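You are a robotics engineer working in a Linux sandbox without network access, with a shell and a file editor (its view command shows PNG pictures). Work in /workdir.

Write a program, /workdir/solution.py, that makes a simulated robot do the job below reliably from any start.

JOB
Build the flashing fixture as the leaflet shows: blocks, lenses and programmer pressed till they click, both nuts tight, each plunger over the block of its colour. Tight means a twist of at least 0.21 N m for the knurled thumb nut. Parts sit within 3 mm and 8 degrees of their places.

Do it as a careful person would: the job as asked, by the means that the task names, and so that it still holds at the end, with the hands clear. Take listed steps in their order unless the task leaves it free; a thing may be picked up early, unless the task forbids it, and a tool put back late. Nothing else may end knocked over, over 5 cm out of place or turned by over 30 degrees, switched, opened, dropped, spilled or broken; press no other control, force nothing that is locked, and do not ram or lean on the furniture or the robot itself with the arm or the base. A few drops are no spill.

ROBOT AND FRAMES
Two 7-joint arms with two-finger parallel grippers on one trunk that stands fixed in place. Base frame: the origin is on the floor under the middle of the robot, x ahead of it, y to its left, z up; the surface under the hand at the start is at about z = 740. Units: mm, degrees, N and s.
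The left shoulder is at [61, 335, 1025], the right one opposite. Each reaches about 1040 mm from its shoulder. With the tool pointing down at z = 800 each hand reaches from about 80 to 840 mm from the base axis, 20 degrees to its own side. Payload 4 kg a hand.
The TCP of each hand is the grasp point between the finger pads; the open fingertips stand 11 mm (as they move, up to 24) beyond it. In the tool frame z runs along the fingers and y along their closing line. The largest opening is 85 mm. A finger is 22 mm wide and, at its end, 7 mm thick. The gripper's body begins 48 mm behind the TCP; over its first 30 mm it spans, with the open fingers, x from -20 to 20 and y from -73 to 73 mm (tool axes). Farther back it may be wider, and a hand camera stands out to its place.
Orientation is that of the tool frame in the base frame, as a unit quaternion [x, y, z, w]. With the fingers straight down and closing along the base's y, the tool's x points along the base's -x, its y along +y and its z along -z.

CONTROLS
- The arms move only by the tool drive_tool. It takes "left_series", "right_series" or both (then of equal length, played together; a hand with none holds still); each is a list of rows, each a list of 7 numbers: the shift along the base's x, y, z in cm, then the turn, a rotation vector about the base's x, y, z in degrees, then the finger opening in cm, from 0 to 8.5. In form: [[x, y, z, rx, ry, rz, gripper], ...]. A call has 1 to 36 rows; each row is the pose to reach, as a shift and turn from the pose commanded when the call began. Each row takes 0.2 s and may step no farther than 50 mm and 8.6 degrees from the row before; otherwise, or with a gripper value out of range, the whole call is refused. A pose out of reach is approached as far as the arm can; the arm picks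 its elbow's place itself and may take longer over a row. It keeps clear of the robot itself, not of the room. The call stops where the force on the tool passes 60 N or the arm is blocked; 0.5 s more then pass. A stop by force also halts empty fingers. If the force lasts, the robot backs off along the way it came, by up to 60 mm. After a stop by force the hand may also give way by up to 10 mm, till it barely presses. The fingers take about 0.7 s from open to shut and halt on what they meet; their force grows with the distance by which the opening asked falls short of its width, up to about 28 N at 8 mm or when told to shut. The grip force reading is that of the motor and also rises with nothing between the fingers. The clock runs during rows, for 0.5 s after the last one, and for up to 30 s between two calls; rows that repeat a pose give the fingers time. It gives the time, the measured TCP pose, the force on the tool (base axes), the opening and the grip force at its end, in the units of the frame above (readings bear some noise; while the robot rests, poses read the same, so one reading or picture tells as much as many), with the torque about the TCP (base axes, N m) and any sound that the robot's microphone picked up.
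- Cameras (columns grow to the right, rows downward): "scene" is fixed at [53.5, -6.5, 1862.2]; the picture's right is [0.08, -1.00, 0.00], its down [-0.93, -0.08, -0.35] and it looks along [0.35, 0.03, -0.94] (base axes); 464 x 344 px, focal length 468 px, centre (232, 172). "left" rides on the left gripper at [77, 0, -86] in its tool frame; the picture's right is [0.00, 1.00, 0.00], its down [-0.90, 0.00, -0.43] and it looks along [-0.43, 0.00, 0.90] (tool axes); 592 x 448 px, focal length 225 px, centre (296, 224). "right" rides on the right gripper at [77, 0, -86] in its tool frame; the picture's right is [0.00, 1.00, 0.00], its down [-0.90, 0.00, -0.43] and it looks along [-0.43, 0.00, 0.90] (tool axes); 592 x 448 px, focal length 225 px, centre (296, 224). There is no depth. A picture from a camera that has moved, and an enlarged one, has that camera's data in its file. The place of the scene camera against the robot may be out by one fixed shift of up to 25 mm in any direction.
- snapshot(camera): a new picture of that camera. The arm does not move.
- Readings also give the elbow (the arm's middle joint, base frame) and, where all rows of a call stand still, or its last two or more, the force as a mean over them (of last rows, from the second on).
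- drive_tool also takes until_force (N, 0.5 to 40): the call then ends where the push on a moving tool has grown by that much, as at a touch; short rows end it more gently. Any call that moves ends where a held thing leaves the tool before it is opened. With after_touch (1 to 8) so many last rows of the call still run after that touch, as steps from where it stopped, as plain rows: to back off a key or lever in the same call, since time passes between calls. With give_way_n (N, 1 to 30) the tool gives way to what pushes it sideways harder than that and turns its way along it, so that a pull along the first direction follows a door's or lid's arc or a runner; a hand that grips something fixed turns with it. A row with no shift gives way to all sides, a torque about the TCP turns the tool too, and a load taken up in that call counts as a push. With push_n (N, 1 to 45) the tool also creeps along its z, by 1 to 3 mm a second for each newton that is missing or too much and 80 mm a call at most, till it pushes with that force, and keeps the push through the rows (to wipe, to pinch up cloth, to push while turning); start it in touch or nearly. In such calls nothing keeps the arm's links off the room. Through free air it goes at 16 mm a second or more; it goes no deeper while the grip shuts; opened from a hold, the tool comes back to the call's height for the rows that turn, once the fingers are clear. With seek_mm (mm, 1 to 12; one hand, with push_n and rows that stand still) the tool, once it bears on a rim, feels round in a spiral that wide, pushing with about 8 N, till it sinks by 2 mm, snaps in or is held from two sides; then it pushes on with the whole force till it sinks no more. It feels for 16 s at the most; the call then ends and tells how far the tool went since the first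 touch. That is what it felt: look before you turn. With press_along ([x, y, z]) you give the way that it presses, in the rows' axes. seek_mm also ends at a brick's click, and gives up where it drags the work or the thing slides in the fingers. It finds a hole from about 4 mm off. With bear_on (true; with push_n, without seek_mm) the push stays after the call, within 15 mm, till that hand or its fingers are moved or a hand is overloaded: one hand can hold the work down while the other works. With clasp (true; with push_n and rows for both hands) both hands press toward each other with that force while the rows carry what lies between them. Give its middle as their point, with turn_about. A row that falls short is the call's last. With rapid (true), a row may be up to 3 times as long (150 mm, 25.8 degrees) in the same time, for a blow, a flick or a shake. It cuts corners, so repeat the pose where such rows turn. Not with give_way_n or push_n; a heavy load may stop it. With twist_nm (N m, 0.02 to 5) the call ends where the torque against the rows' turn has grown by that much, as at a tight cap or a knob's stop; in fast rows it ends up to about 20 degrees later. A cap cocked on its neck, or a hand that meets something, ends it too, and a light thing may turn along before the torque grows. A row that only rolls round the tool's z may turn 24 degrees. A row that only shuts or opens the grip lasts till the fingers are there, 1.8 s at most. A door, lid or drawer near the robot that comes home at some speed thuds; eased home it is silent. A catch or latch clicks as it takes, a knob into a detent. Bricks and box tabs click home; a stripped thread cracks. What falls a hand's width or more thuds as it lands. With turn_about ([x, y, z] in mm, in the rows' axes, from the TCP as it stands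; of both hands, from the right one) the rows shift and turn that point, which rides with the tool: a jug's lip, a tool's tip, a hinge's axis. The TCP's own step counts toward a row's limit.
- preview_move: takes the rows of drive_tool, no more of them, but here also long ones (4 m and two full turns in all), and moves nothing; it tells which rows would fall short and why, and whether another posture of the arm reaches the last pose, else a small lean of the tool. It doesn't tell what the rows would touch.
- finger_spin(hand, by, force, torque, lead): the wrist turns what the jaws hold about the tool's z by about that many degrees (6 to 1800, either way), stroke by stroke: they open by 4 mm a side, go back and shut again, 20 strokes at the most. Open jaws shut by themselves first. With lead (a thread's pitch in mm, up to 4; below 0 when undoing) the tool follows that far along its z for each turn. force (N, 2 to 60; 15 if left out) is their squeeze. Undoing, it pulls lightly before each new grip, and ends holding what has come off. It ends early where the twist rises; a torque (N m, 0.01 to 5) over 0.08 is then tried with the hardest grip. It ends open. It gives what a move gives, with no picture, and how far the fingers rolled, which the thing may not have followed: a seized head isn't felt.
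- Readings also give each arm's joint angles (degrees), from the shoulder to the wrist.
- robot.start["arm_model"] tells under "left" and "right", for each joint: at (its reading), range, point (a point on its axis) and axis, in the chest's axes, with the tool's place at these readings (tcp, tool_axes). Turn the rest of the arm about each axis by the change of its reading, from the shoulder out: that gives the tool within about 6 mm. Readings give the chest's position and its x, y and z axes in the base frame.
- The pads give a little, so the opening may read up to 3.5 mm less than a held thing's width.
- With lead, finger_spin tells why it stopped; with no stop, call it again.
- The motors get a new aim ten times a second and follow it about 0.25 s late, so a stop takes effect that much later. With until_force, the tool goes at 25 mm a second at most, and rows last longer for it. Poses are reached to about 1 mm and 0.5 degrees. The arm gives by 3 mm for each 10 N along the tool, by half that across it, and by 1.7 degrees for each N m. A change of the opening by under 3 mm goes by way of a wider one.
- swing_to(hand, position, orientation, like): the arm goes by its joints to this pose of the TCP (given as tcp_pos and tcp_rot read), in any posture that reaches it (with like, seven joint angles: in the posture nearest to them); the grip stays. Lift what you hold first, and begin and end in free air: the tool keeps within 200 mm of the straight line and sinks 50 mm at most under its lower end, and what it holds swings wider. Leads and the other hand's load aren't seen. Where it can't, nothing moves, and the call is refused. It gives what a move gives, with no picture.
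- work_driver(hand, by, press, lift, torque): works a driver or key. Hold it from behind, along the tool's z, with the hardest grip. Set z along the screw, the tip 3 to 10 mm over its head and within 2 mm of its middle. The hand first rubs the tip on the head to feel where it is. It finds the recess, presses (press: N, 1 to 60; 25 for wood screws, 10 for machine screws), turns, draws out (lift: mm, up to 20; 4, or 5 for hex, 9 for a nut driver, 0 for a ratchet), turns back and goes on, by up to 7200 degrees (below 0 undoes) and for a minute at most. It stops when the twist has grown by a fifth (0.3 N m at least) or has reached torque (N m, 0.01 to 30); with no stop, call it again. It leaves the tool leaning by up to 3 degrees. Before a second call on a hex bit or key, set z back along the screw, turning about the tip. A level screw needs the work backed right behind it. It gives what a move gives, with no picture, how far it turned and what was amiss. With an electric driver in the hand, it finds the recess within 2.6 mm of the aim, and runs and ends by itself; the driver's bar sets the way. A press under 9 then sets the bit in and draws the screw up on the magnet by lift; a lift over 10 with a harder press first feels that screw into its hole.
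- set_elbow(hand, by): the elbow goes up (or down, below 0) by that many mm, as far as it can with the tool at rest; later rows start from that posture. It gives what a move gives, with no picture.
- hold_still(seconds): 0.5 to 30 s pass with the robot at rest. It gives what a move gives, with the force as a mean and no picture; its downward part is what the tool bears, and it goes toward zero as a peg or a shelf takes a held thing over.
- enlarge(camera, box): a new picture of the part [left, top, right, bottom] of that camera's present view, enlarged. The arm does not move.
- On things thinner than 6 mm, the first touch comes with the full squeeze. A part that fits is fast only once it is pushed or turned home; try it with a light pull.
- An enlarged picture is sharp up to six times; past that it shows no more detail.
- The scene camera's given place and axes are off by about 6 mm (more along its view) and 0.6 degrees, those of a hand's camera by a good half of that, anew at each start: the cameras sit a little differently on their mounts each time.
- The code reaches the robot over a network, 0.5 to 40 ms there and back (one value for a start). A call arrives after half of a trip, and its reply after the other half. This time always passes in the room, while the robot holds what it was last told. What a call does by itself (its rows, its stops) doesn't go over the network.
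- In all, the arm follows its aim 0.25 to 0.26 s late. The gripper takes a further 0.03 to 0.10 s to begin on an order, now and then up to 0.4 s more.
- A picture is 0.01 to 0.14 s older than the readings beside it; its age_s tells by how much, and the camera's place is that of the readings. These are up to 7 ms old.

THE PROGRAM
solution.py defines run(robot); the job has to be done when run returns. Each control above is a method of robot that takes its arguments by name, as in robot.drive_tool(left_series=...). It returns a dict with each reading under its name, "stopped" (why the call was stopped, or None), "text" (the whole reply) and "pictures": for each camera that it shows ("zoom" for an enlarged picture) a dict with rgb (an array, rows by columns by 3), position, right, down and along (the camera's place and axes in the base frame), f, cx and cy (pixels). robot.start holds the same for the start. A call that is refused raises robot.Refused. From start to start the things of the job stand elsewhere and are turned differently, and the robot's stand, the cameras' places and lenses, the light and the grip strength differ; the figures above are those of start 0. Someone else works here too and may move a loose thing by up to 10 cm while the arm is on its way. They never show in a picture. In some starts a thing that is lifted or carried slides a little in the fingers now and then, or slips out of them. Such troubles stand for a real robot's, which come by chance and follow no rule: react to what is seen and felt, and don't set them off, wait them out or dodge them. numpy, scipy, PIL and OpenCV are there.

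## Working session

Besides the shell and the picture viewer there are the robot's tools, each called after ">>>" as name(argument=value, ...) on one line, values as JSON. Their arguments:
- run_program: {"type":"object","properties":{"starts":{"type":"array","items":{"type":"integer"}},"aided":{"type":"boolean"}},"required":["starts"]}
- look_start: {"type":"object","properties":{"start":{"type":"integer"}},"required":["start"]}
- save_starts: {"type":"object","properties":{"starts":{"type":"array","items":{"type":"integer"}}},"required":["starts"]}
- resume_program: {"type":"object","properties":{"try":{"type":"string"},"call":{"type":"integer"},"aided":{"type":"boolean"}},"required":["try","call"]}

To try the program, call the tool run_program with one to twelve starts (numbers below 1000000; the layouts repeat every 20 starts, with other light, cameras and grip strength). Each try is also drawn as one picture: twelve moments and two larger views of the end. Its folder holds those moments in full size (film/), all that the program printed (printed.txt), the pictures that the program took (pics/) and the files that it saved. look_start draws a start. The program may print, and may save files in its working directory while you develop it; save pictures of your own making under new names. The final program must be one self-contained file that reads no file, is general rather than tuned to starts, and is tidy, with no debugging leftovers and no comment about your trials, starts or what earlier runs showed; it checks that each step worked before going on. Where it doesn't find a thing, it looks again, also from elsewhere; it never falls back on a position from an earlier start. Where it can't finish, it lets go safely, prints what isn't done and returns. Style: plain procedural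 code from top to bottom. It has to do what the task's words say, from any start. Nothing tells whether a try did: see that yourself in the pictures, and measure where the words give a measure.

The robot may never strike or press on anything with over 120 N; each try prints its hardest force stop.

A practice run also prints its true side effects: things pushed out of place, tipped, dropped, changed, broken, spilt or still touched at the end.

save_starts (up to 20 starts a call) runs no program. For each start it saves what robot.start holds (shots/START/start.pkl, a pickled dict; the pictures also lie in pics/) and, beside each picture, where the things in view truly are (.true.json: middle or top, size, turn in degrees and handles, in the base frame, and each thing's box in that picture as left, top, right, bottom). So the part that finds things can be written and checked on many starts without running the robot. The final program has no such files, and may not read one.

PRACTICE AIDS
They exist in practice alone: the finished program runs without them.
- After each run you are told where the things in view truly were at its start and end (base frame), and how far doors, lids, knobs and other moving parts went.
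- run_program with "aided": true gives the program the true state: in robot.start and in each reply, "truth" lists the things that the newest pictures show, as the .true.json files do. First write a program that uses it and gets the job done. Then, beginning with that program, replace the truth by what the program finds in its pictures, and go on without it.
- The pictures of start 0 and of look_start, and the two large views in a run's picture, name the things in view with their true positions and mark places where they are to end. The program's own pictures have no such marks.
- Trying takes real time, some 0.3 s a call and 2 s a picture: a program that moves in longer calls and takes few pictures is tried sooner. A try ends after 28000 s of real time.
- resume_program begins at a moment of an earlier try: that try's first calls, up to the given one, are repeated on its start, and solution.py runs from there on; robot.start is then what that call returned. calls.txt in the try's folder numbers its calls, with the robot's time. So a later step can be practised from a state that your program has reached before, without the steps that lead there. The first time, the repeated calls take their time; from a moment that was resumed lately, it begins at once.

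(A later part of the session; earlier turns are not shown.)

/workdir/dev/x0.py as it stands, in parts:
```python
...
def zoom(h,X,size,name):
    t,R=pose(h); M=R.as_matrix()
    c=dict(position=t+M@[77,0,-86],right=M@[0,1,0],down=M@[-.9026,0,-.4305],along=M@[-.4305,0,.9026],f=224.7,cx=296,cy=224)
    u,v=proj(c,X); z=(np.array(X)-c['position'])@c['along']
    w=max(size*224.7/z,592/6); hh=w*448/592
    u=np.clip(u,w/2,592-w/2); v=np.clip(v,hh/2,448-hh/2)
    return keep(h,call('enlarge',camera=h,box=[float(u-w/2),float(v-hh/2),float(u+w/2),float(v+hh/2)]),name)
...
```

>>> run_program(starts=[400,401,402,403,404,405,406,407,408,409], aided=false)

```text
start 400: the program ran to its end; ended at 1185 s after 673 calls; force stops 0; side effects: none; picture: runs/023_start400/film.png
truly, at the start (base frame, mm): blue fixture base middle [440.0, 30.0, 798.0], turned -90.0 degrees; brown nest plate middle [405.0, 387.0, 760.0], turned 0.0 degrees; silver bridge bar middle [405.0, 317.0, 761.0], turned 0.0 degrees; short brass bush middle [380.0, 494.0, 748.0], turned 174.0 degrees; long black sleeve middle [227.0, 119.0, 760.0], turned 140.0 degrees; short brass bush middle [292.0, 112.0, 748.0], turned 152.0 degrees; long black sleeve middle [289.0, 66.0, 760.0], turned 140.0 degrees; white nest ring middle [297.0, -97.0, 748.0], turned -105.0 degrees; red plunger middle [349.0, -319.0, 752.0], turned 75.0 degrees; white nest ring middle [562.0, -113.0, 748.0], turned 82.0 degrees; yellow plunger middle [537.0, -46.0, 748.0], turned 24.0 degrees; white nest ring middle [592.0, -360.0, 748.0], turned -139.0 degrees; blue plunger middle [260.0, -315.0, 756.0], turned 42.0 degrees; knurled thumb nut middle [232.0, -380.0, 747.0], turned -69.0 degrees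; knurled thumb nut middle [270.0, -456.0, 747.0], turned -136.0 degrees; red probe block middle [344.0, -207.0, 756.0], turned 68.0 degrees
truly, at the end (base frame, mm): blue fixture base middle [440.0, 30.0, 798.0], turned -90.0 degrees; brown nest plate middle [439.0, 31.0, 784.0], turned -90.0 degrees; silver bridge bar middle [440.0, 29.0, 833.0], turned -90.0 degrees; long black sleeve middle [440.0, -85.0, 808.0], turned 103.0 degrees; short brass bush middle [440.0, 145.0, 772.0], turned 146.0 degrees; long black sleeve middle [440.0, 145.0, 808.0], turned 139.0 degrees; white nest ring middle [440.0, 31.0, 789.0], turned -75.0 degrees; red plunger middle [440.0, 92.0, 826.0], turned 58.0 degrees; white nest ring middle [439.0, -31.0, 789.0], turned 71.0 degrees; yellow plunger middle [439.0, 30.0, 826.0], turned 51.0 degrees; white nest ring middle [440.0, 92.0, 789.0], turned -100.0 degrees; blue plunger middle [439.0, -32.0, 826.0], turned 7.0 degrees; knurled thumb nut middle [440.0, -85.0, 845.0], turned -53.0 degrees; knurled thumb nut middle [440.0, 145.0, 845.0], turned -82.0 degrees; red probe block middle [440.0, 92.0, 777.0], turned 0.0 degrees; yellow probe block middle [440.0, 30.0, 777.0], turned -91.0 degrees
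The fixture is built.

start 401: the program ran to its end; ended at 1135 s after 645 calls; force stops 0; side effects: none; picture: runs/023_start401/film.png
truly, at the start (base frame, mm): blue fixture base middle [490.0, 130.0, 798.0], turned -90.0 degrees; brown nest plate middle [448.0, 504.0, 760.0], turned 2.0 degrees; silver bridge bar middle [450.0, 434.0, 761.0], turned 2.0 degrees; short brass bush middle [400.0, 186.0, 748.0], turned -5.0 degrees; long black sleeve middle [664.0, 388.0, 760.0], turned 57.0 degrees; short brass bush middle [610.0, 105.0, 748.0], turned -140.0 degrees; long black sleeve middle [378.0, 266.0, 760.0], turned -30.0 degrees; white nest ring middle [511.0, -83.0, 752.0], turned 17.0 degrees; red plunger middle [612.0, 21.0, 748.0], turned -45.0 degrees; white nest ring middle [323.0, -233.0, 752.0], turned -57.0 degrees; yellow plunger middle [359.0, 96.0, 748.0], turned -25.0 degrees; white nest ring middle [656.0, -222.0, 748.0], turned -5.0 degrees; blue plunger middle [295.0, -73.0, 756.0], turned 102.0 degrees; knurled thumb nut middle [356.0, -7.0, 747.0], turned 17.0 degrees; knurled thumb nut middle [446.0, -349.0, 747.0], turned -173.0 degrees; red probe block middle [345.0, -60.0, 756.0], turned -91.0 degrees
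truly, at the end (base frame, mm): blue fixture base middle [489.0, 130.0, 798.0], turned -90.0 degrees; brown nest plate middle [488.0, 130.0, 784.0], turned -90.0 degrees; silver bridge bar middle [489.0, 131.0, 833.0], turned -90.0 degrees; short brass bush middle [488.0, 15.0, 772.0], turned -21.0 degrees; short brass bush middle [490.0, 245.0, 772.0], turned -140.0 degrees; long black sleeve middle [488.0, 15.0, 808.0], turned -55.0 degrees; white nest ring middle [487.0, 69.0, 789.0], turned 30.0 degrees; red plunger middle [489.0, 193.0, 826.0], turned -29.0 degrees; white nest ring middle [489.0, 192.0, 789.0], turned -32.0 degrees; yellow plunger middle [489.0, 131.0, 826.0], turned 133.0 degrees; white nest ring middle [488.0, 130.0, 789.0], turned 38.0 degrees; blue plunger middle [489.0, 68.0, 826.0], turned -34.0 degrees; knurled thumb nut middle [489.0, 245.0, 845.0], turned 42.0 degrees; knurled thumb nut middle [489.0, 15.0, 845.0], turned -147.0 degrees; red probe block middle [489.0, 192.0, 777.0], turned -180.0 degrees; yellow probe block middle [489.0, 130.0, 777.0], turned 90.0 degrees
The fixture is built.

start 402: the program ran to its end; ended at 1207 s after 651 calls; force stops 0; side effects: none; picture: runs/023_start402/film.png
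truly, at the start (base frame, mm): blue fixture base middle [440.0, -20.0, 798.0], turned -90.0 degrees; brown nest plate middle [409.0, 362.0, 760.0], turned -8.0 degrees; silver bridge bar middle [400.0, 292.0, 761.0], turned -8.0 degrees; short brass bush middle [321.0, 61.0, 748.0], turned 133.0 degrees; long black sleeve middle [551.0, -33.0, 760.0], turned 83.0 degrees; short brass bush middle [243.0, -33.0, 748.0], turned -9.0 degrees; long black sleeve middle [567.0, 148.0, 760.0], turned 80.0 degrees; white nest ring middle [592.0, -287.0, 748.0], turned 139.0 degrees; red plunger middle [295.0, -51.0, 748.0], turned -151.0 degrees; white nest ring middle [470.0, -331.0, 752.0], turned 117.0 degrees; yellow plunger middle [228.0, -216.0, 748.0], turned -159.0 degrees; white nest ring middle [323.0, -226.0, 752.0], turned 76.0 degrees; blue plunger middle [584.0, -213.0, 748.0], turned -9.0 degrees; knurled thumb nut middle [298.0, -522.0, 747.0], turned 24.0 degrees; knurled thumb nut middle [616.0, -398.0, 747.0], turned -121.0 degrees; red probe block middle [298.0, -290.0, 756.0], turned -17.0 degrees
truly, at the end (base frame, mm): blue fixture base middle [440.0, -20.0, 798.0], turned -90.0 degrees; brown nest plate middle [439.0, -20.0, 784.0], turned -90.0 degrees; silver bridge bar middle [440.0, -21.0, 833.0], turned -90.0 degrees; short brass bush middle [440.0, 95.0, 772.0], turned 128.0 degrees; long black sleeve middle [441.0, 95.0, 808.0], turned 81.0 degrees; short brass bush middle [440.0, -135.0, 772.0], turned -7.0 degrees; long black sleeve middle [439.0, -135.0, 808.0], turned 45.0 degrees; white nest ring middle [439.0, -82.0, 789.0], turned 176.0 degrees; red plunger middle [441.0, 42.0, 826.0], turned -159.0 degrees; white nest ring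 middle [440.0, 42.0, 789.0], turned 156.0 degrees; yellow plunger middle [440.0, -20.0, 826.0], turned 61.0 degrees; white nest ring middle [439.0, -20.0, 789.0], turned 88.0 degrees; blue plunger middle [440.0, -83.0, 826.0], turned 41.0 degrees; knurled thumb nut middle [440.0, -135.0, 845.0], turned 60.0 degrees; knurled thumb nut middle [440.0, 95.0, 845.0], turned -83.0 degrees; red probe block middle [440.0, 42.0, 777.0], turned 0.0 degrees
The fixture is built.

start 403: the program ran to its end; ended at 1269 s after 680 calls; force stops 0; side effects: none; picture: runs/023_start403/film.png
truly, at the start (base frame, mm): blue fixture base middle [490.0, 30.0, 798.0], turned -90.0 degrees; brown nest plate middle [455.0, 387.0, 760.0], turned 0.0 degrees; silver bridge bar middle [455.0, 317.0, 761.0], turned 0.0 degrees; short brass bush middle [300.0, 125.0, 748.0], turned -8.0 degrees; long black sleeve middle [608.0, 193.0, 760.0], turned 162.0 degrees; short brass bush middle [600.0, 135.0, 748.0], turned -133.0 degrees; long black sleeve middle [466.0, 500.0, 760.0], turned -127.0 degrees; white nest ring middle [351.0, 72.0, 748.0], turned 89.0 degrees; red plunger middle [649.0, -214.0, 748.0], turned 144.0 degrees; white nest ring middle [496.0, -341.0, 752.0], turned -71.0 degrees; yellow plunger middle [607.0, 67.0, 748.0], turned 151.0 degrees; white nest ring middle [318.0, -60.0, 748.0], turned -11.0 degrees; blue plunger middle [386.0, 7.0, 748.0], turned -84.0 degrees; knurled thumb nut middle [392.0, -473.0, 747.0], turned 20.0 degrees; knurled thumb nut middle [362.0, -416.0, 747.0], turned -15.0 degrees; red probe block middle [623.0, -443.0, 752.0], turned 166.0 degrees
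truly, at the end (base frame, mm): blue fixture base middle [489.0, 30.0, 798.0], turned -90.0 degrees; brown nest plate middle [490.0, 30.0, 784.0], turned -90.0 degrees; silver bridge bar middle [489.0, 30.0, 833.0], turned -90.0 degrees; short brass bush middle [489.0, -85.0, 772.0], turned -42.0 degrees; long black sleeve middle [489.0, 145.0, 808.0], turned 149.0 degrees; short brass bush middle [490.0, 145.0, 772.0], turned -131.0 degrees; long black sleeve middle [489.0, -85.0, 808.0], turned 164.0 degrees; white nest ring middle [490.0, 31.0, 789.0], turned 80.0 degrees; red plunger middle [488.0, 93.0, 826.0], turned -147.0 degrees; white nest ring middle [489.0, 92.0, 789.0], turned -19.0 degrees; yellow plunger middle [489.0, 30.0, 826.0], turned -50.0 degrees; white nest ring middle [490.0, -32.0, 789.0], turned 17.0 degrees; blue plunger middle [488.0, -32.0, 826.0], turned 132.0 degrees; knurled thumb nut middle [489.0, 145.0, 845.0], turned 87.0 degrees; knurled thumb nut middle [490.0, -85.0, 845.0], turned 64.0 degrees; red probe block middle [489.0, 92.0, 777.0], turned -90.0 degrees
The fixture is built.

start 404: the program ran to its end; ended at 1264 s after 689 calls; force stops 0; side effects: none; picture: runs/023_start404/film.png
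truly, at the start (base frame, mm): blue fixture base middle [462.0, 206.0, 798.0], turned 35.0 degrees; brown nest plate middle [501.0, 534.0, 760.0], turned 0.0 degrees; silver bridge bar middle [501.0, 464.0, 761.0], turned 0.0 degrees; short brass bush middle [401.0, 400.0, 752.0], turned -90.0 degrees; long black sleeve middle [680.0, 253.0, 760.0], turned -35.0 degrees; short brass bush middle [419.0, 367.0, 752.0], turned 90.0 degrees; long black sleeve middle [501.0, 662.0, 760.0], turned 86.0 degrees; white nest ring middle [667.0, 83.0, 748.0], turned -8.0 degrees; red plunger middle [340.0, -188.0, 754.0], turned -76.0 degrees; white nest ring middle [457.0, -178.0, 752.0], turned 63.0 degrees; yellow plunger middle [395.0, 46.0, 748.0], turned -59.0 degrees; white nest ring middle [779.0, -71.0, 748.0], turned -81.0 degrees; blue plunger middle [588.0, -223.0, 755.0], turned 115.0 degrees; knurled thumb nut middle [538.0, -111.0, 751.0], turned 165.0 degrees; knurled thumb nut middle [406.0, -264.0, 747.0], turned 167.0 degrees; red probe block middle [391.0, -119.0, 756.0], turned -45.0 degrees
truly, at the end (base frame, mm): blue fixture base middle [462.0, 207.0, 798.0], turned 34.0 degrees; brown nest plate middle [462.0, 207.0, 784.0], turned 34.0 degrees; silver bridge bar middle [462.0, 206.0, 833.0], turned 35.0 degrees; short brass bush middle [367.0, 142.0, 772.0], turned -99.0 degrees; long black sleeve middle [556.0, 271.0, 808.0], turned -42.0 degrees; short brass bush middle [557.0, 272.0, 772.0], turned 67.0 degrees; long black sleeve middle [367.0, 141.0, 808.0], turned 23.0 degrees; white nest ring middle [463.0, 207.0, 789.0], turned -3.0 degrees; red plunger middle [410.0, 171.0, 826.0], turned -47.0 degrees; white nest ring middle [411.0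, 173.0, 789.0], turned 85.0 degrees; yellow plunger middle [462.0, 207.0, 826.0], turned -25.0 degrees; white nest ring middle [514.0, 243.0, 789.0], turned -62.0 degrees; blue plunger middle [512.0, 242.0, 826.0], turned -124.0 degrees; knurled thumb nut middle [367.0, 142.0, 845.0], turned 176.0 degrees; knurled thumb nut middle [556.0, 272.0, 845.0], turned -154.0 degrees; red probe block middle [410.0, 172.0, 777.0], turned -55.0 degrees
The fixture is built.

start 405: the program ran to its end; ended at 1197 s after 678 calls; force stops 0; side effects: none; picture: runs/023_start405/film.png
truly, at the start (base frame, mm): blue fixture base middle [490.0, 130.0, 798.0], turned -90.0 degrees; brown nest plate middle [471.0, 494.0, 760.0], turned -5.0 degrees; silver bridge bar middle [464.0, 424.0, 761.0], turned -5.0 degrees; short brass bush middle [491.0, 333.0, 752.0], turned -60.0 degrees; long black sleeve middle [273.0, 420.0, 760.0], turned -171.0 degrees; short brass bush middle [355.0, 338.0, 752.0], turned 143.0 degrees; long black sleeve middle [302.0, 190.0, 760.0], turned 39.0 degrees; white nest ring middle [611.0, 110.0, 748.0], turned 85.0 degrees; red plunger middle [517.0, -116.0, 752.0], turned -6.0 degrees; white nest ring middle [371.0, 35.0, 748.0], turned 7.0 degrees; yellow plunger middle [384.0, -90.0, 752.0], turned 66.0 degrees; white nest ring middle [653.0, -162.0, 748.0], turned -79.0 degrees; blue plunger middle [291.0, -244.0, 754.0], turned -102.0 degrees; knurled thumb nut middle [448.0, -241.0, 751.0], turned 131.0 degrees; knurled thumb nut middle [281.0, 114.0, 747.0], turned 104.0 degrees; red probe block middle [321.0, -176.0, 756.0], turned 47.0 degrees
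truly, at the end (base frame, mm): blue fixture base middle [490.0, 131.0, 798.0], turned -90.0 degrees; brown nest plate middle [490.0, 131.0, 784.0], turned -90.0 degrees; silver bridge bar middle [490.0, 131.0, 833.0], turned -90.0 degrees; short brass bush middle [490.0, 245.0, 772.0], turned -72.0 degrees; long black sleeve middle [490.0, 16.0, 808.0], turned 125.0 degrees; short brass bush middle [490.0, 16.0, 772.0], turned 64.0 degrees; long black sleeve middle [490.0, 246.0, 808.0], turned 57.0 degrees; white nest ring middle [490.0, 69.0, 789.0], turned 66.0 degrees; red plunger middle [490.0, 193.0, 826.0], turned -132.0 degrees; white nest ring middle [490.0, 193.0, 789.0], turned 11.0 degrees; yellow plunger middle [490.0, 131.0, 826.0], turned -156.0 degrees; white nest ring middle [490.0, 131.0, 789.0], turned -61.0 degrees; blue plunger middle [491.0, 69.0, 826.0], turned 82.0 degrees; knurled thumb nut middle [490.0, 16.0, 845.0], turned 129.0 degrees; knurled thumb nut middle [490.0, 246.0, 845.0], turned 111.0 degrees; red probe block middle [490.0, 193.0, 777.0], turned 0.0 degrees
The fixture is built.

start 406: the program ran to its end; ended at 1217 s after 683 calls; force stops 0; side effects: none; picture: runs/023_start406/film.png
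truly, at the start (base frame, mm): blue fixture base middle [540.0, 180.0, 798.0], turned -90.0 degrees; brown nest plate middle [504.0, 544.0, 760.0], turned -2.0 degrees; silver bridge bar middle [502.0, 474.0, 761.0], turned -2.0 degrees; short brass bush middle [371.0, 424.0, 752.0], turned 45.0 degrees; long black sleeve middle [392.0, 260.0, 760.0], turned -55.0 degrees; short brass bush middle [668.0, 319.0, 748.0], turned -49.0 degrees; long black sleeve middle [697.0, 397.0, 760.0], turned 1.0 degrees; white nest ring middle [675.0, 46.0, 748.0], turned 171.0 degrees; red plunger middle [480.0, -3.0, 756.0], turned 50.0 degrees; white nest ring middle [532.0, -95.0, 752.0], turned 61.0 degrees; yellow plunger middle [419.0, -196.0, 752.0], turned 116.0 degrees; white nest ring middle [465.0, -255.0, 750.0], turned -105.0 degrees; blue plunger middle [557.0, -292.0, 748.0], turned 98.0 degrees; knurled thumb nut middle [724.0, -264.0, 747.0], turned 164.0 degrees; knurled thumb nut middle [776.0, -136.0, 747.0], turned -23.0 degrees; red probe block middle [426.0, 84.0, 752.0], turned 6.0 degrees
truly, at the end (base frame, mm): blue fixture base middle [540.0, 180.0, 798.0], turned -90.0 degrees; brown nest plate middle [540.0, 180.0, 784.0], turned -90.0 degrees; silver bridge bar middle [541.0, 180.0, 833.0], turned -90.0 degrees; short brass bush middle [540.0, 65.0, 772.0], turned 19.0 degrees; long black sleeve middle [540.0, 295.0, 808.0], turned -52.0 degrees; short brass bush middle [540.0, 295.0, 772.0], turned -55.0 degrees; long black sleeve middle [540.0, 65.0, 808.0], turned -47.0 degrees; white nest ring middle [541.0, 180.0, 789.0], turned 144.0 degrees; red plunger middle [540.0, 242.0, 826.0], turned 84.0 degrees; white nest ring middle [541.0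, 242.0, 789.0], turned 56.0 degrees; yellow plunger middle [540.0, 179.0, 826.0], turned -167.0 degrees; white nest ring middle [540.0, 119.0, 789.0], turned -152.0 degrees; blue plunger middle [540.0, 117.0, 826.0], turned -155.0 degrees; knurled thumb nut middle [540.0, 295.0, 845.0], turned -140.0 degrees; knurled thumb nut middle [540.0, 65.0, 845.0], turned -28.0 degrees; red probe block middle [540.0, 242.0, 777.0], turned -90.0 degrees
The fixture is built.

start 407: the program ran to its end; ended at 1331 s after 728 calls; force stops 0; side effects: none; picture: runs/023_start407/film.png
truly, at the start (base frame, mm): blue fixture base middle [640.0, 80.0, 798.0], turned -90.0 degrees; brown nest plate middle [605.0, 437.0, 760.0], turned 0.0 degrees; silver bridge bar middle [605.0, 367.0, 761.0], turned 0.0 degrees; short brass bush middle [497.0, 92.0, 748.0], turned -91.0 degrees; long black sleeve middle [421.0, 343.0, 760.0], turned -124.0 degrees; short brass bush middle [746.0, 219.0, 748.0], turned 54.0 degrees; long black sleeve middle [742.0, 312.0, 764.0], turned -164.0 degrees; white nest ring middle [663.0, -237.0, 752.0], turned 99.0 degrees; red plunger middle [442.0, -312.0, 757.0], turned 84.0 degrees; white nest ring middle [888.0, -292.0, 748.0], turned -25.0 degrees; yellow plunger middle [581.0, -101.0, 758.0], turned -175.0 degrees; white nest ring middle [547.0, -278.0, 752.0], turned 68.0 degrees; blue plunger middle [538.0, 26.0, 748.0], turned 127.0 degrees; knurled thumb nut middle [480.0, -138.0, 751.0], turned 95.0 degrees; knurled thumb nut middle [434.0, -214.0, 747.0], turned 116.0 degrees; red probe block middle [824.0, -244.0, 752.0], turned 163.0 degrees
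truly, at the end (base frame, mm): blue fixture base middle [640.0, 80.0, 798.0], turned -90.0 degrees; brown nest plate middle [641.0, 80.0, 784.0], turned -90.0 degrees; silver bridge bar middle [640.0, 80.0, 833.0], turned -90.0 degrees; short brass bush middle [641.0, 195.0, 772.0], turned -72.0 degrees; long black sleeve middle [641.0, 195.0, 808.0], turned -137.0 degrees; short brass bush middle [640.0, -35.0, 772.0], turned 3.0 degrees; long black sleeve middle [640.0, -35.0, 808.0], turned 163.0 degrees; white nest ring middle [641.0, 142.0, 789.0], turned 128.0 degrees; red plunger middle [641.0, 143.0, 826.0], turned -157.0 degrees; white nest ring middle [641.0, 18.0, 789.0], turned -63.0 degrees; yellow plunger middle [640.0, 81.0, 826.0], turned 31.0 degrees; white nest ring middle [641.0, 80.0, 789.0], turned 144.0 degrees; blue plunger middle [640.0, 18.0, 826.0], turned 83.0 degrees; knurled thumb nut middle [640.0, 195.0, 845.0], turned 79.0 degrees; knurled thumb nut middle [640.0, -35.0, 845.0], turned 106.0 degrees; red probe block middle [640.0, 142.0, 777.0], turned 90.0 degrees
The fixture is built.

start 408: the program ran to its end; ended at 1103 s after 622 calls; force stops 0; side effects: none; picture: runs/023_start408/film.png
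truly, at the start (base frame, mm): blue fixture base middle [490.0, 130.0, 798.0], turned -90.0 degrees; brown nest plate middle [457.0, 477.0, 760.0], turned 0.0 degrees; silver bridge bar middle [457.0, 407.0, 761.0], turned 0.0 degrees; short brass bush middle [343.0, 173.0, 748.0], turned 24.0 degrees; long black sleeve middle [606.0, 140.0, 760.0], turned 133.0 degrees; short brass bush middle [271.0, 414.0, 748.0], turned -95.0 degrees; long black sleeve middle [624.0, 355.0, 760.0], turned 104.0 degrees; white nest ring middle [289.0, 60.0, 748.0], turned 164.0 degrees; red plunger middle [471.0, -246.0, 752.0], turned -1.0 degrees; white nest ring middle [495.0, -354.0, 748.0], turned 149.0 degrees; yellow plunger middle [267.0, -192.0, 749.0], turned 39.0 degrees; white nest ring middle [383.0, 53.0, 748.0], turned -11.0 degrees; blue plunger middle [440.0, -68.0, 752.0], turned 90.0 degrees; knurled thumb nut middle [411.0, -227.0, 751.0], turned 82.0 degrees; knurled thumb nut middle [646.0, -219.0, 747.0], turned 77.0 degrees; red probe block middle [382.0, -154.0, 756.0], turned 21.0 degrees
truly, at the end (base frame, mm): blue fixture base middle [490.0, 130.0, 798.0], turned -90.0 degrees; brown nest plate middle [490.0, 130.0, 784.0], turned -90.0 degrees; silver bridge bar middle [489.0, 130.0, 833.0], turned -90.0 degrees; short brass bush middle [490.0, 245.0, 772.0], turned 37.0 degrees; long black sleeve middle [489.0, 16.0, 808.0], turned 123.0 degrees; short brass bush middle [489.0, 16.0, 772.0], turned -161.0 degrees; long black sleeve middle [489.0, 245.0, 808.0], turned 95.0 degrees; white nest ring middle [490.0, 131.0, 789.0], turned 141.0 degrees; red plunger middle [490.0, 192.0, 826.0], turned -141.0 degrees; white nest ring middle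 [490.0, 69.0, 789.0], turned -175.0 degrees; yellow plunger middle [489.0, 130.0, 826.0], turned 90.0 degrees; white nest ring middle [490.0, 192.0, 789.0], turned -11.0 degrees; blue plunger middle [489.0, 68.0, 826.0], turned 37.0 degrees; knurled thumb nut middle [490.0, 245.0, 845.0], turned 114.0 degrees; knurled thumb nut middle [489.0, 15.0, 845.0], turned 77.0 degrees; red probe block middle [490.0, 192.0, 777.0], turned 0.0 degrees
The fixture is built.

start 409: the program ran to its end; ended at 1264 s after 692 calls; force stops 0; side effects: none; picture: runs/023_start409/film.png
truly, at the start (base frame, mm): blue fixture base middle [490.0, 180.0, 798.0], turned -90.0 degrees; brown nest plate middle [489.0, 548.0, 760.0], turned -2.0 degrees; silver bridge bar middle [486.0, 478.0, 761.0], turned -2.0 degrees; short brass bush middle [297.0, 189.0, 748.0], turned -78.0 degrees; long black sleeve middle [399.0, 413.0, 764.0], turned 9.0 degrees; short brass bush middle [618.0, 272.0, 748.0], turned 46.0 degrees; long black sleeve middle [614.0, 172.0, 760.0], turned -23.0 degrees; white nest ring middle [631.0, -134.0, 750.0], turned -156.0 degrees; red plunger middle [341.0, 114.0, 748.0], turned -158.0 degrees; white nest ring middle [386.0, -140.0, 752.0], turned 166.0 degrees; yellow plunger middle [447.0, -204.0, 752.0], turned -101.0 degrees; white nest ring middle [733.0, -179.0, 748.0], turned -33.0 degrees; blue plunger middle [484.0, -301.0, 748.0], turned 89.0 degrees; knurled thumb nut middle [490.0, -193.0, 751.0], turned -66.0 degrees; knurled thumb nut middle [284.0, -110.0, 747.0], turned -163.0 degrees; red probe block middle [646.0, -47.0, 752.0], turned 94.0 degrees
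truly, at the end (base frame, mm): blue fixture base middle [490.0, 181.0, 798.0], turned -90.0 degrees; brown nest plate middle [490.0, 181.0, 784.0], turned -90.0 degrees; silver bridge bar middle [490.0, 181.0, 833.0], turned -90.0 degrees; short brass bush middle [490.0, 66.0, 772.0], turned -93.0 degrees; long black sleeve middle [490.0, 296.0, 808.0], turned -8.0 degrees; short brass bush middle [490.0, 296.0, 772.0], turned 45.0 degrees; long black sleeve middle [489.0, 66.0, 808.0], turned -37.0 degrees; white nest ring middle [490.0, 181.0, 789.0], turned -104.0 degrees; red plunger middle [490.0, 243.0, 826.0], turned -161.0 degrees; white nest ring middle [490.0, 242.0, 789.0], turned 173.0 degrees; yellow plunger middle [490.0, 181.0, 826.0], turned -16.0 degrees; white nest ring middle [489.0, 118.0, 789.0], turned 13.0 degrees; blue plunger middle [490.0, 120.0, 826.0], turned 75.0 degrees; knurled thumb nut middle [490.0, 66.0, 845.0], turned -73.0 degrees; knurled thumb nut middle [490.0, 296.0, 845.0], turned 168.0 degrees; red probe block middle [490.0, 243.0, 777.0], turned 0.0 degrees
The fixture is built.
```

```bash
cd /workdir; ls runs/023_start400 runs/023_start400/film; ls runs/023_start400/pics | tail -4; du -sh runs; tail -5 runs/023_start400/calls.txt | cut -c1-300; cat runs/023_start400/printed.txt
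```

```text
runs/023_start400:
calls.txt
film
film.png
pics
printed.txt
solution.py

runs/023_start400/film:
00_0s.png
01_44s.png
02_75s.png
03_119s.png
04_219s.png
05_275s.png
06_397s.png
07_496s.png
08_685s.png
09_938s.png
10_1040s.png
11_1185s.png
713_zoom.json
713_zoom.png
722_zoom.json
722_zoom.png
3.7G	runs
669 1175.5 s hold_still
670 1175.5 s enlarge
671 1183.5 s drive_tool
672 1184.2 s drive_tool
673 1184.9 s drive_tool
The fixture is built.
```

View /workdir/runs/023_start400/film.png

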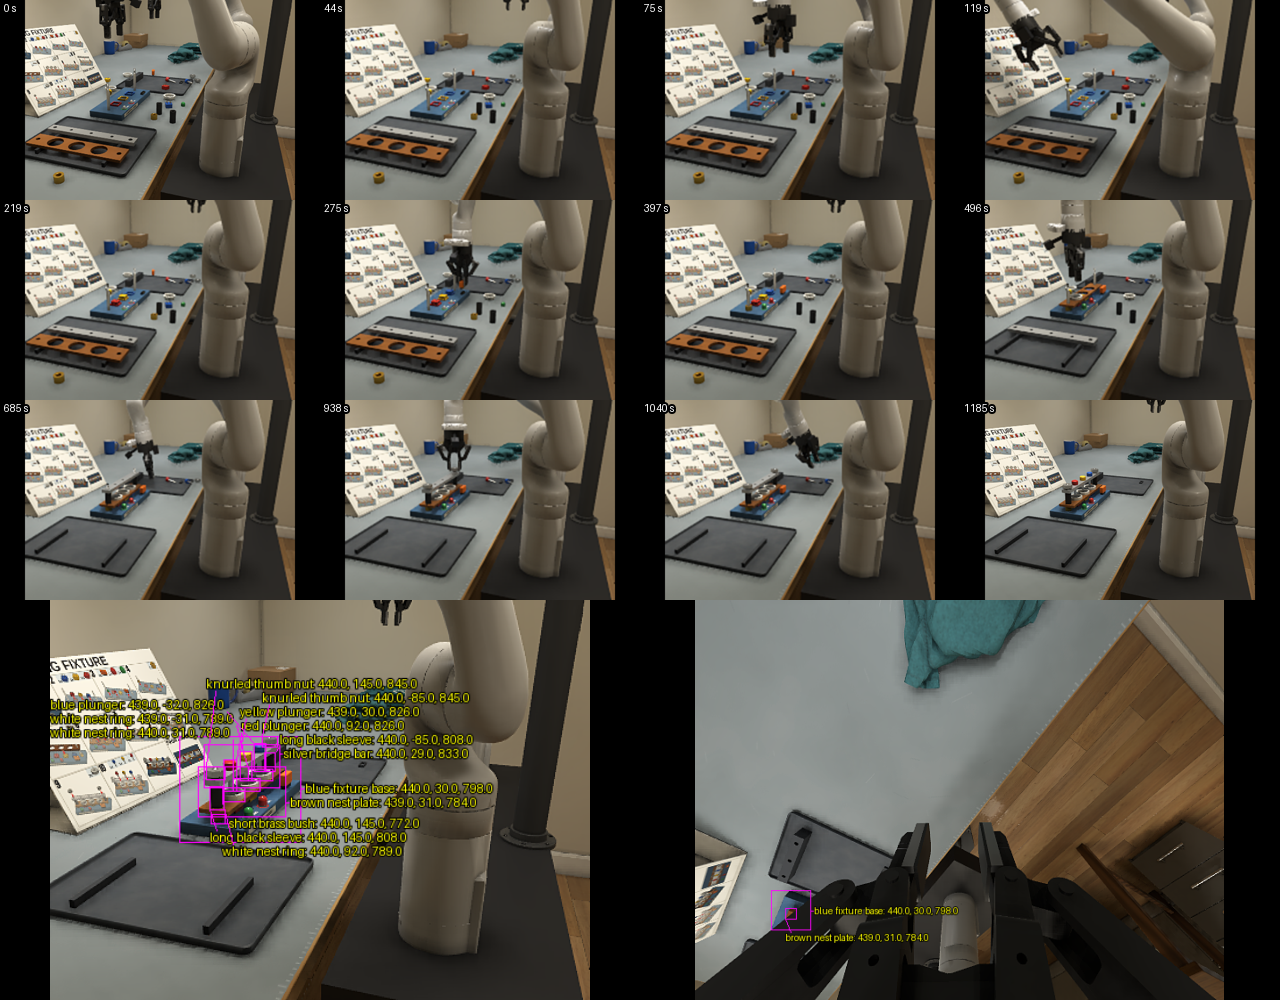

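```bash
cd /workdir; cat > dev/ends.py <<'EOF'
import glob,sys,cv2,numpy as np
ims=[];ims2=[]
for d in sorted(glob.glob(f'runs/{sys.argv[1]}_start*')):
    im=cv2.imread(sorted(glob.glob(d+'/film/11_*'))[0]); cv2.putText(im,d[-3:],(5,25),0,.8,(0,255,255),2); ims.append(im)
    f=sorted(glob.glob(d+'/pics/*zoom.png'),key=lambda f:int(f.split('/')[-1].split('_')[0]))
    im=cv2.imread(f[-2]); cv2.putText(im,d[-3:],(5,25),0,.8,(0,255,255),2); ims2.append(cv2.resize(im,(444,336),interpolation=cv2.INTER_AREA))
print(ims[0].shape)
def m(ims,c,o):
    ims=ims+[ims[0]*0]*(-len(ims)%c); cv2.imwrite(o,np.vstack([np.hstack(ims[k:k+c]) for k in range(0,len(ims),c)]))
m(ims,4,'a.png'); m(ims2,4,'b.png')
EOF
python3 dev/ends.py 023
```

```text
(400, 640, 3)
```

View /workdir/a.png

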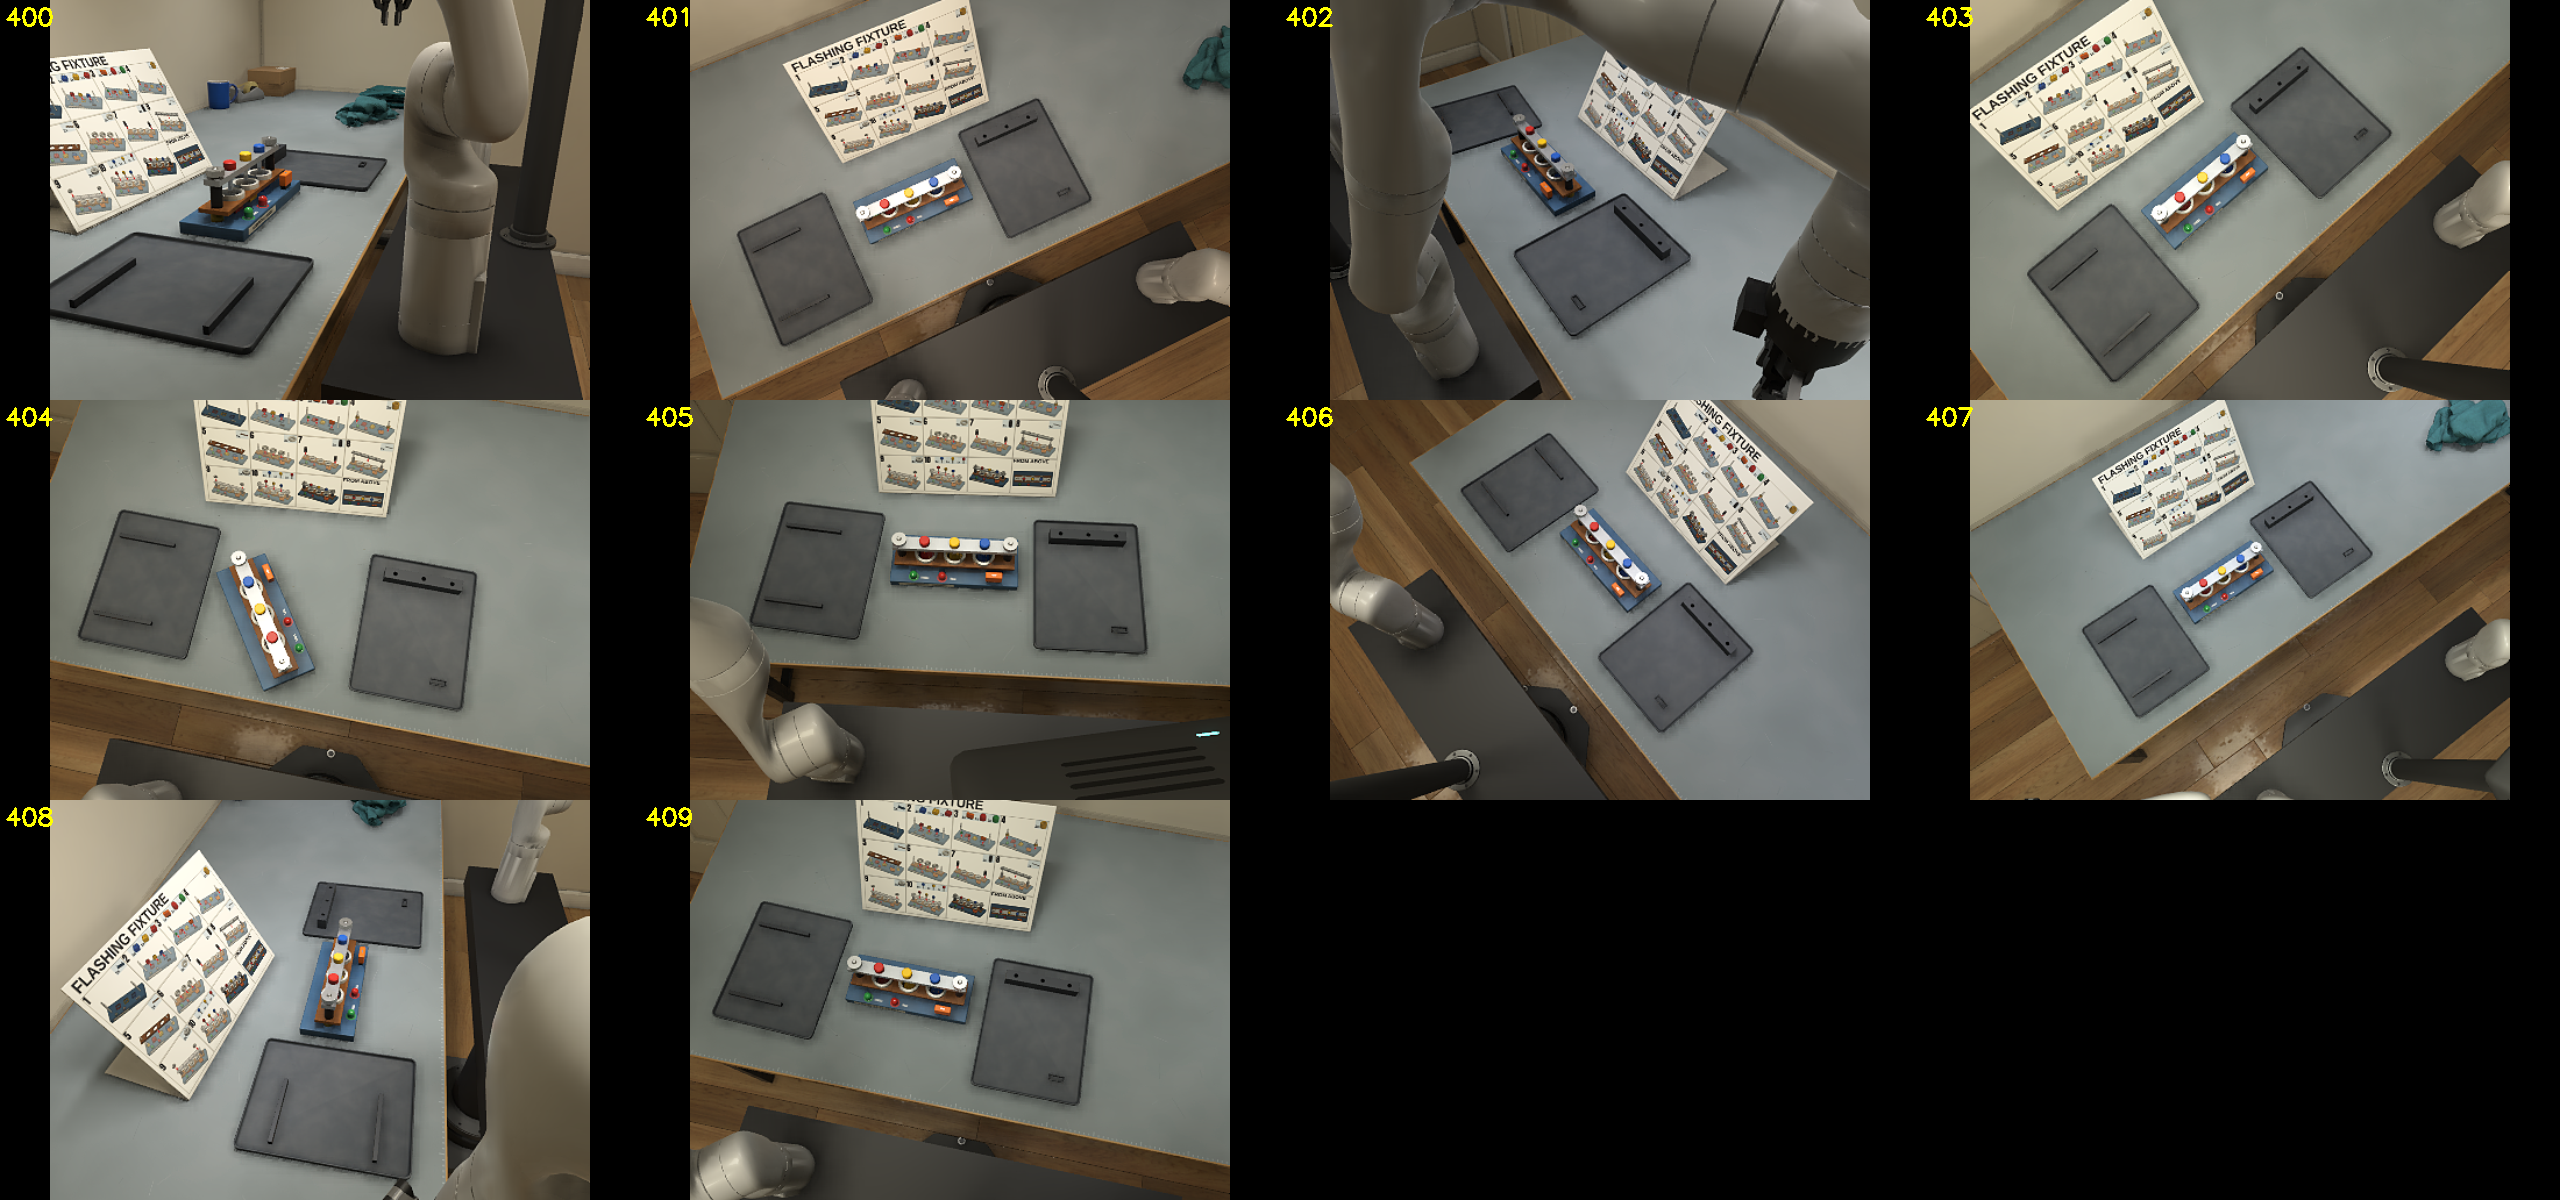

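View /workdir/b.png

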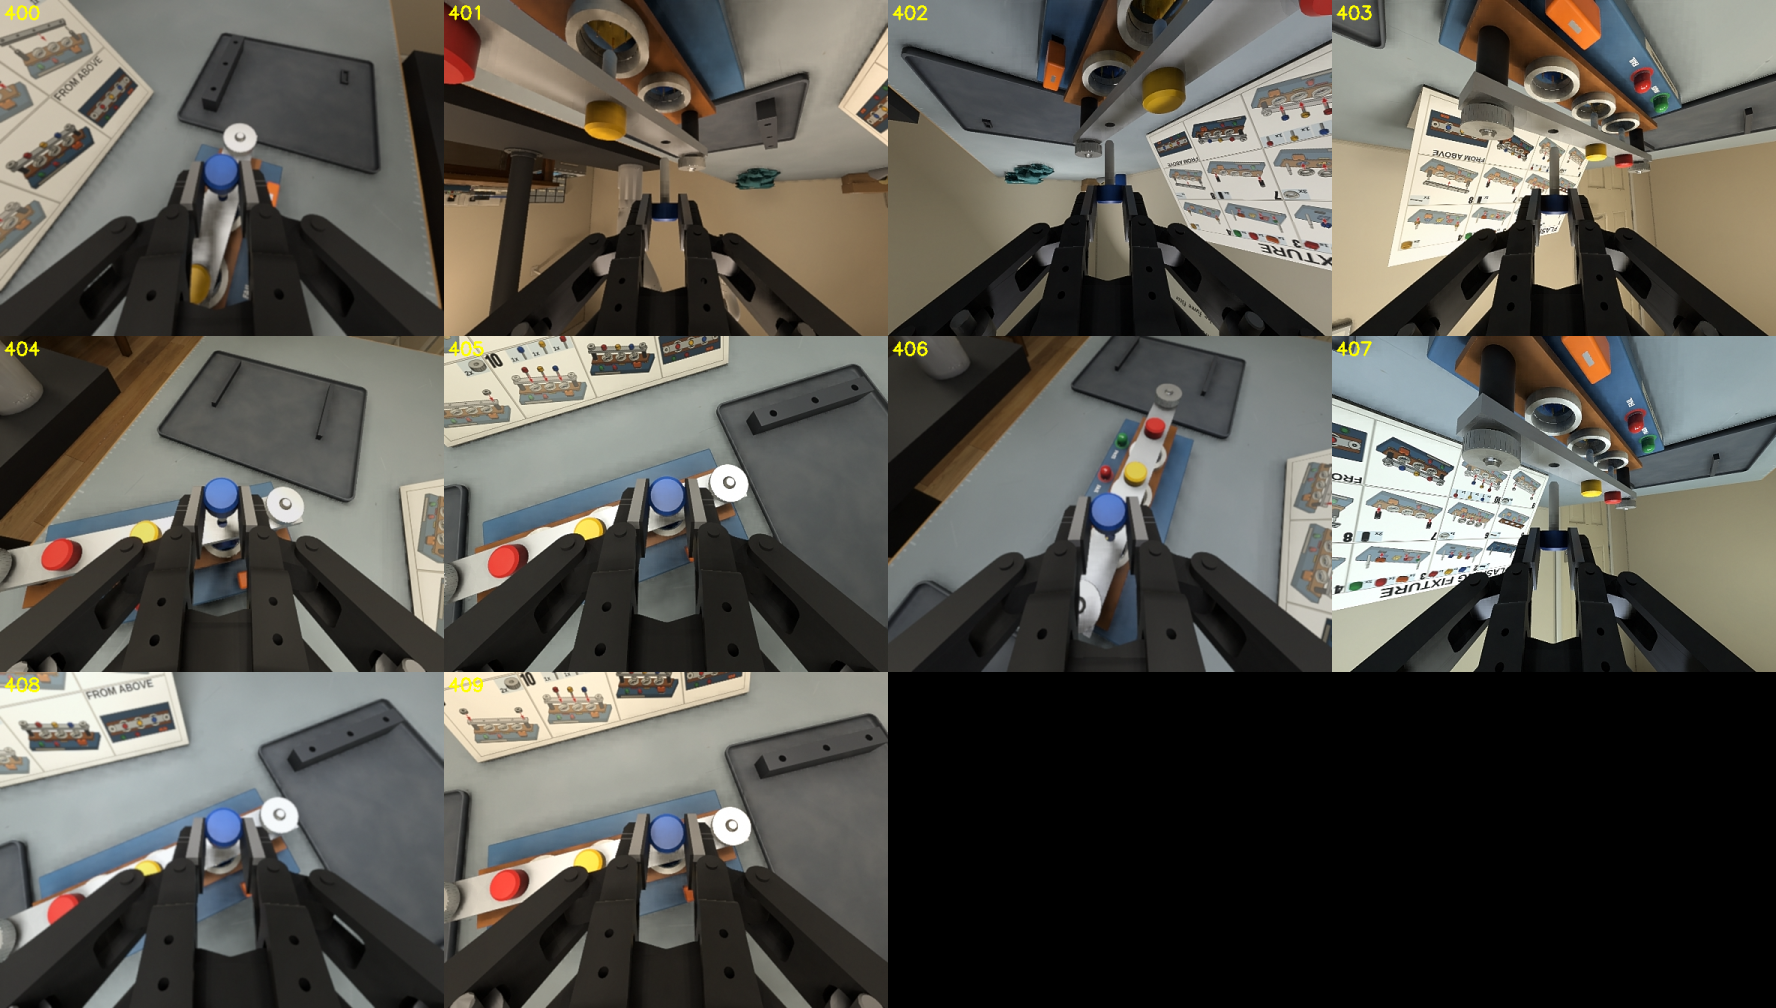

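```bash
cd /workdir; cat dev/drop.py; for d in runs/023_start*; do echo $d $(grep -c enlarge $d/calls.txt) $(grep -c set_elbow $d/calls.txt) $(grep -c swing_to $d/calls.txt); done; df -h . | tail -1
```

```text
import random as _random
LIMIT = 6600
_DROPS = {}
_ODDS = dict(block=.12, lens=.2, programmer=.4, bush=.4, plate=.6, ring=.15, sleeve=.4, bar=.3, nut=.4, plunger=.25)
_R = []
def _mode(thing):
    if not _DROPS:
        r = _random.Random(int(abs(robot_state['robot'].start['left_tcp_pos'][0]) * 10 + abs(robot_state['robot'].start['right_tcp_pos'][1]) * 1000)); _R.append(r)
        for i, t in enumerate(things):
            _DROPS[i] = r.choice('ABC' if 'surround' in t else 'ABCDD') if r.random() < _ODDS.get(t['kind'], 0) else None
        log('DROPS', [(name_of(things[i]), m) for i, m in _DROPS.items() if m and i > 3])
    return next(i for i, t in enumerate(things) if t is thing)
def _drop(hand, mode):
    arm = robot_state[hand]
    if not arm['held']: return
    i = _mode(arm['held'])
    if _DROPS[i] == mode:
        _DROPS[i] = None
        if mode == 'D':
            for _ in range(30):
                goal = shift(_R[0].gauss(0, 25), _R[0].gauss(0, 25), 0) @ aim(hand)
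                if all(hand_room(hand, p, cloud(arm['held'])) > 4 for p in straight(aim(hand), goal, 5)): move(hand, goal); break
        log('INJECT', name_of(arm['held']), mode, (measured(hand) @ arm['grip'])[:3, 3])
        set_gap(hand, arm['width'] + 9); call('hold_still', seconds=1); set_gap(hand, 0)
_lift = lift
def lift(hand):
    if not _lift(hand): return False
    _drop(hand, 'A'); return holding(hand)
_travel = travel
def travel(hand, goal, gap=None):
    r = _travel(hand, goal, gap)
    if __import__('sys')._getframe(1).f_code.co_name == 'feed_in': _drop(hand, 'B'); _drop(hand, 'D')
    return r
_lower = lower
def lower(hand, *a):
    r = _lower(hand, *a)
    if __import__('sys')._getframe(1).f_code.co_name == 'feed_in': _drop(hand, 'C')
    return r
runs/023_start400 141 7 2
runs/023_start401 135 6 2
runs/023_start402 134 6 2
runs/023_start403 143 7 2
runs/023_start404 146 7 2
runs/023_start405 144 6 2
runs/023_start406 144 7 2
runs/023_start407 152 10 2
runs/023_start408 129 5 2
runs/023_start409 147 8 2
/dev/vda        252G  5.1G   77G   7% /
```

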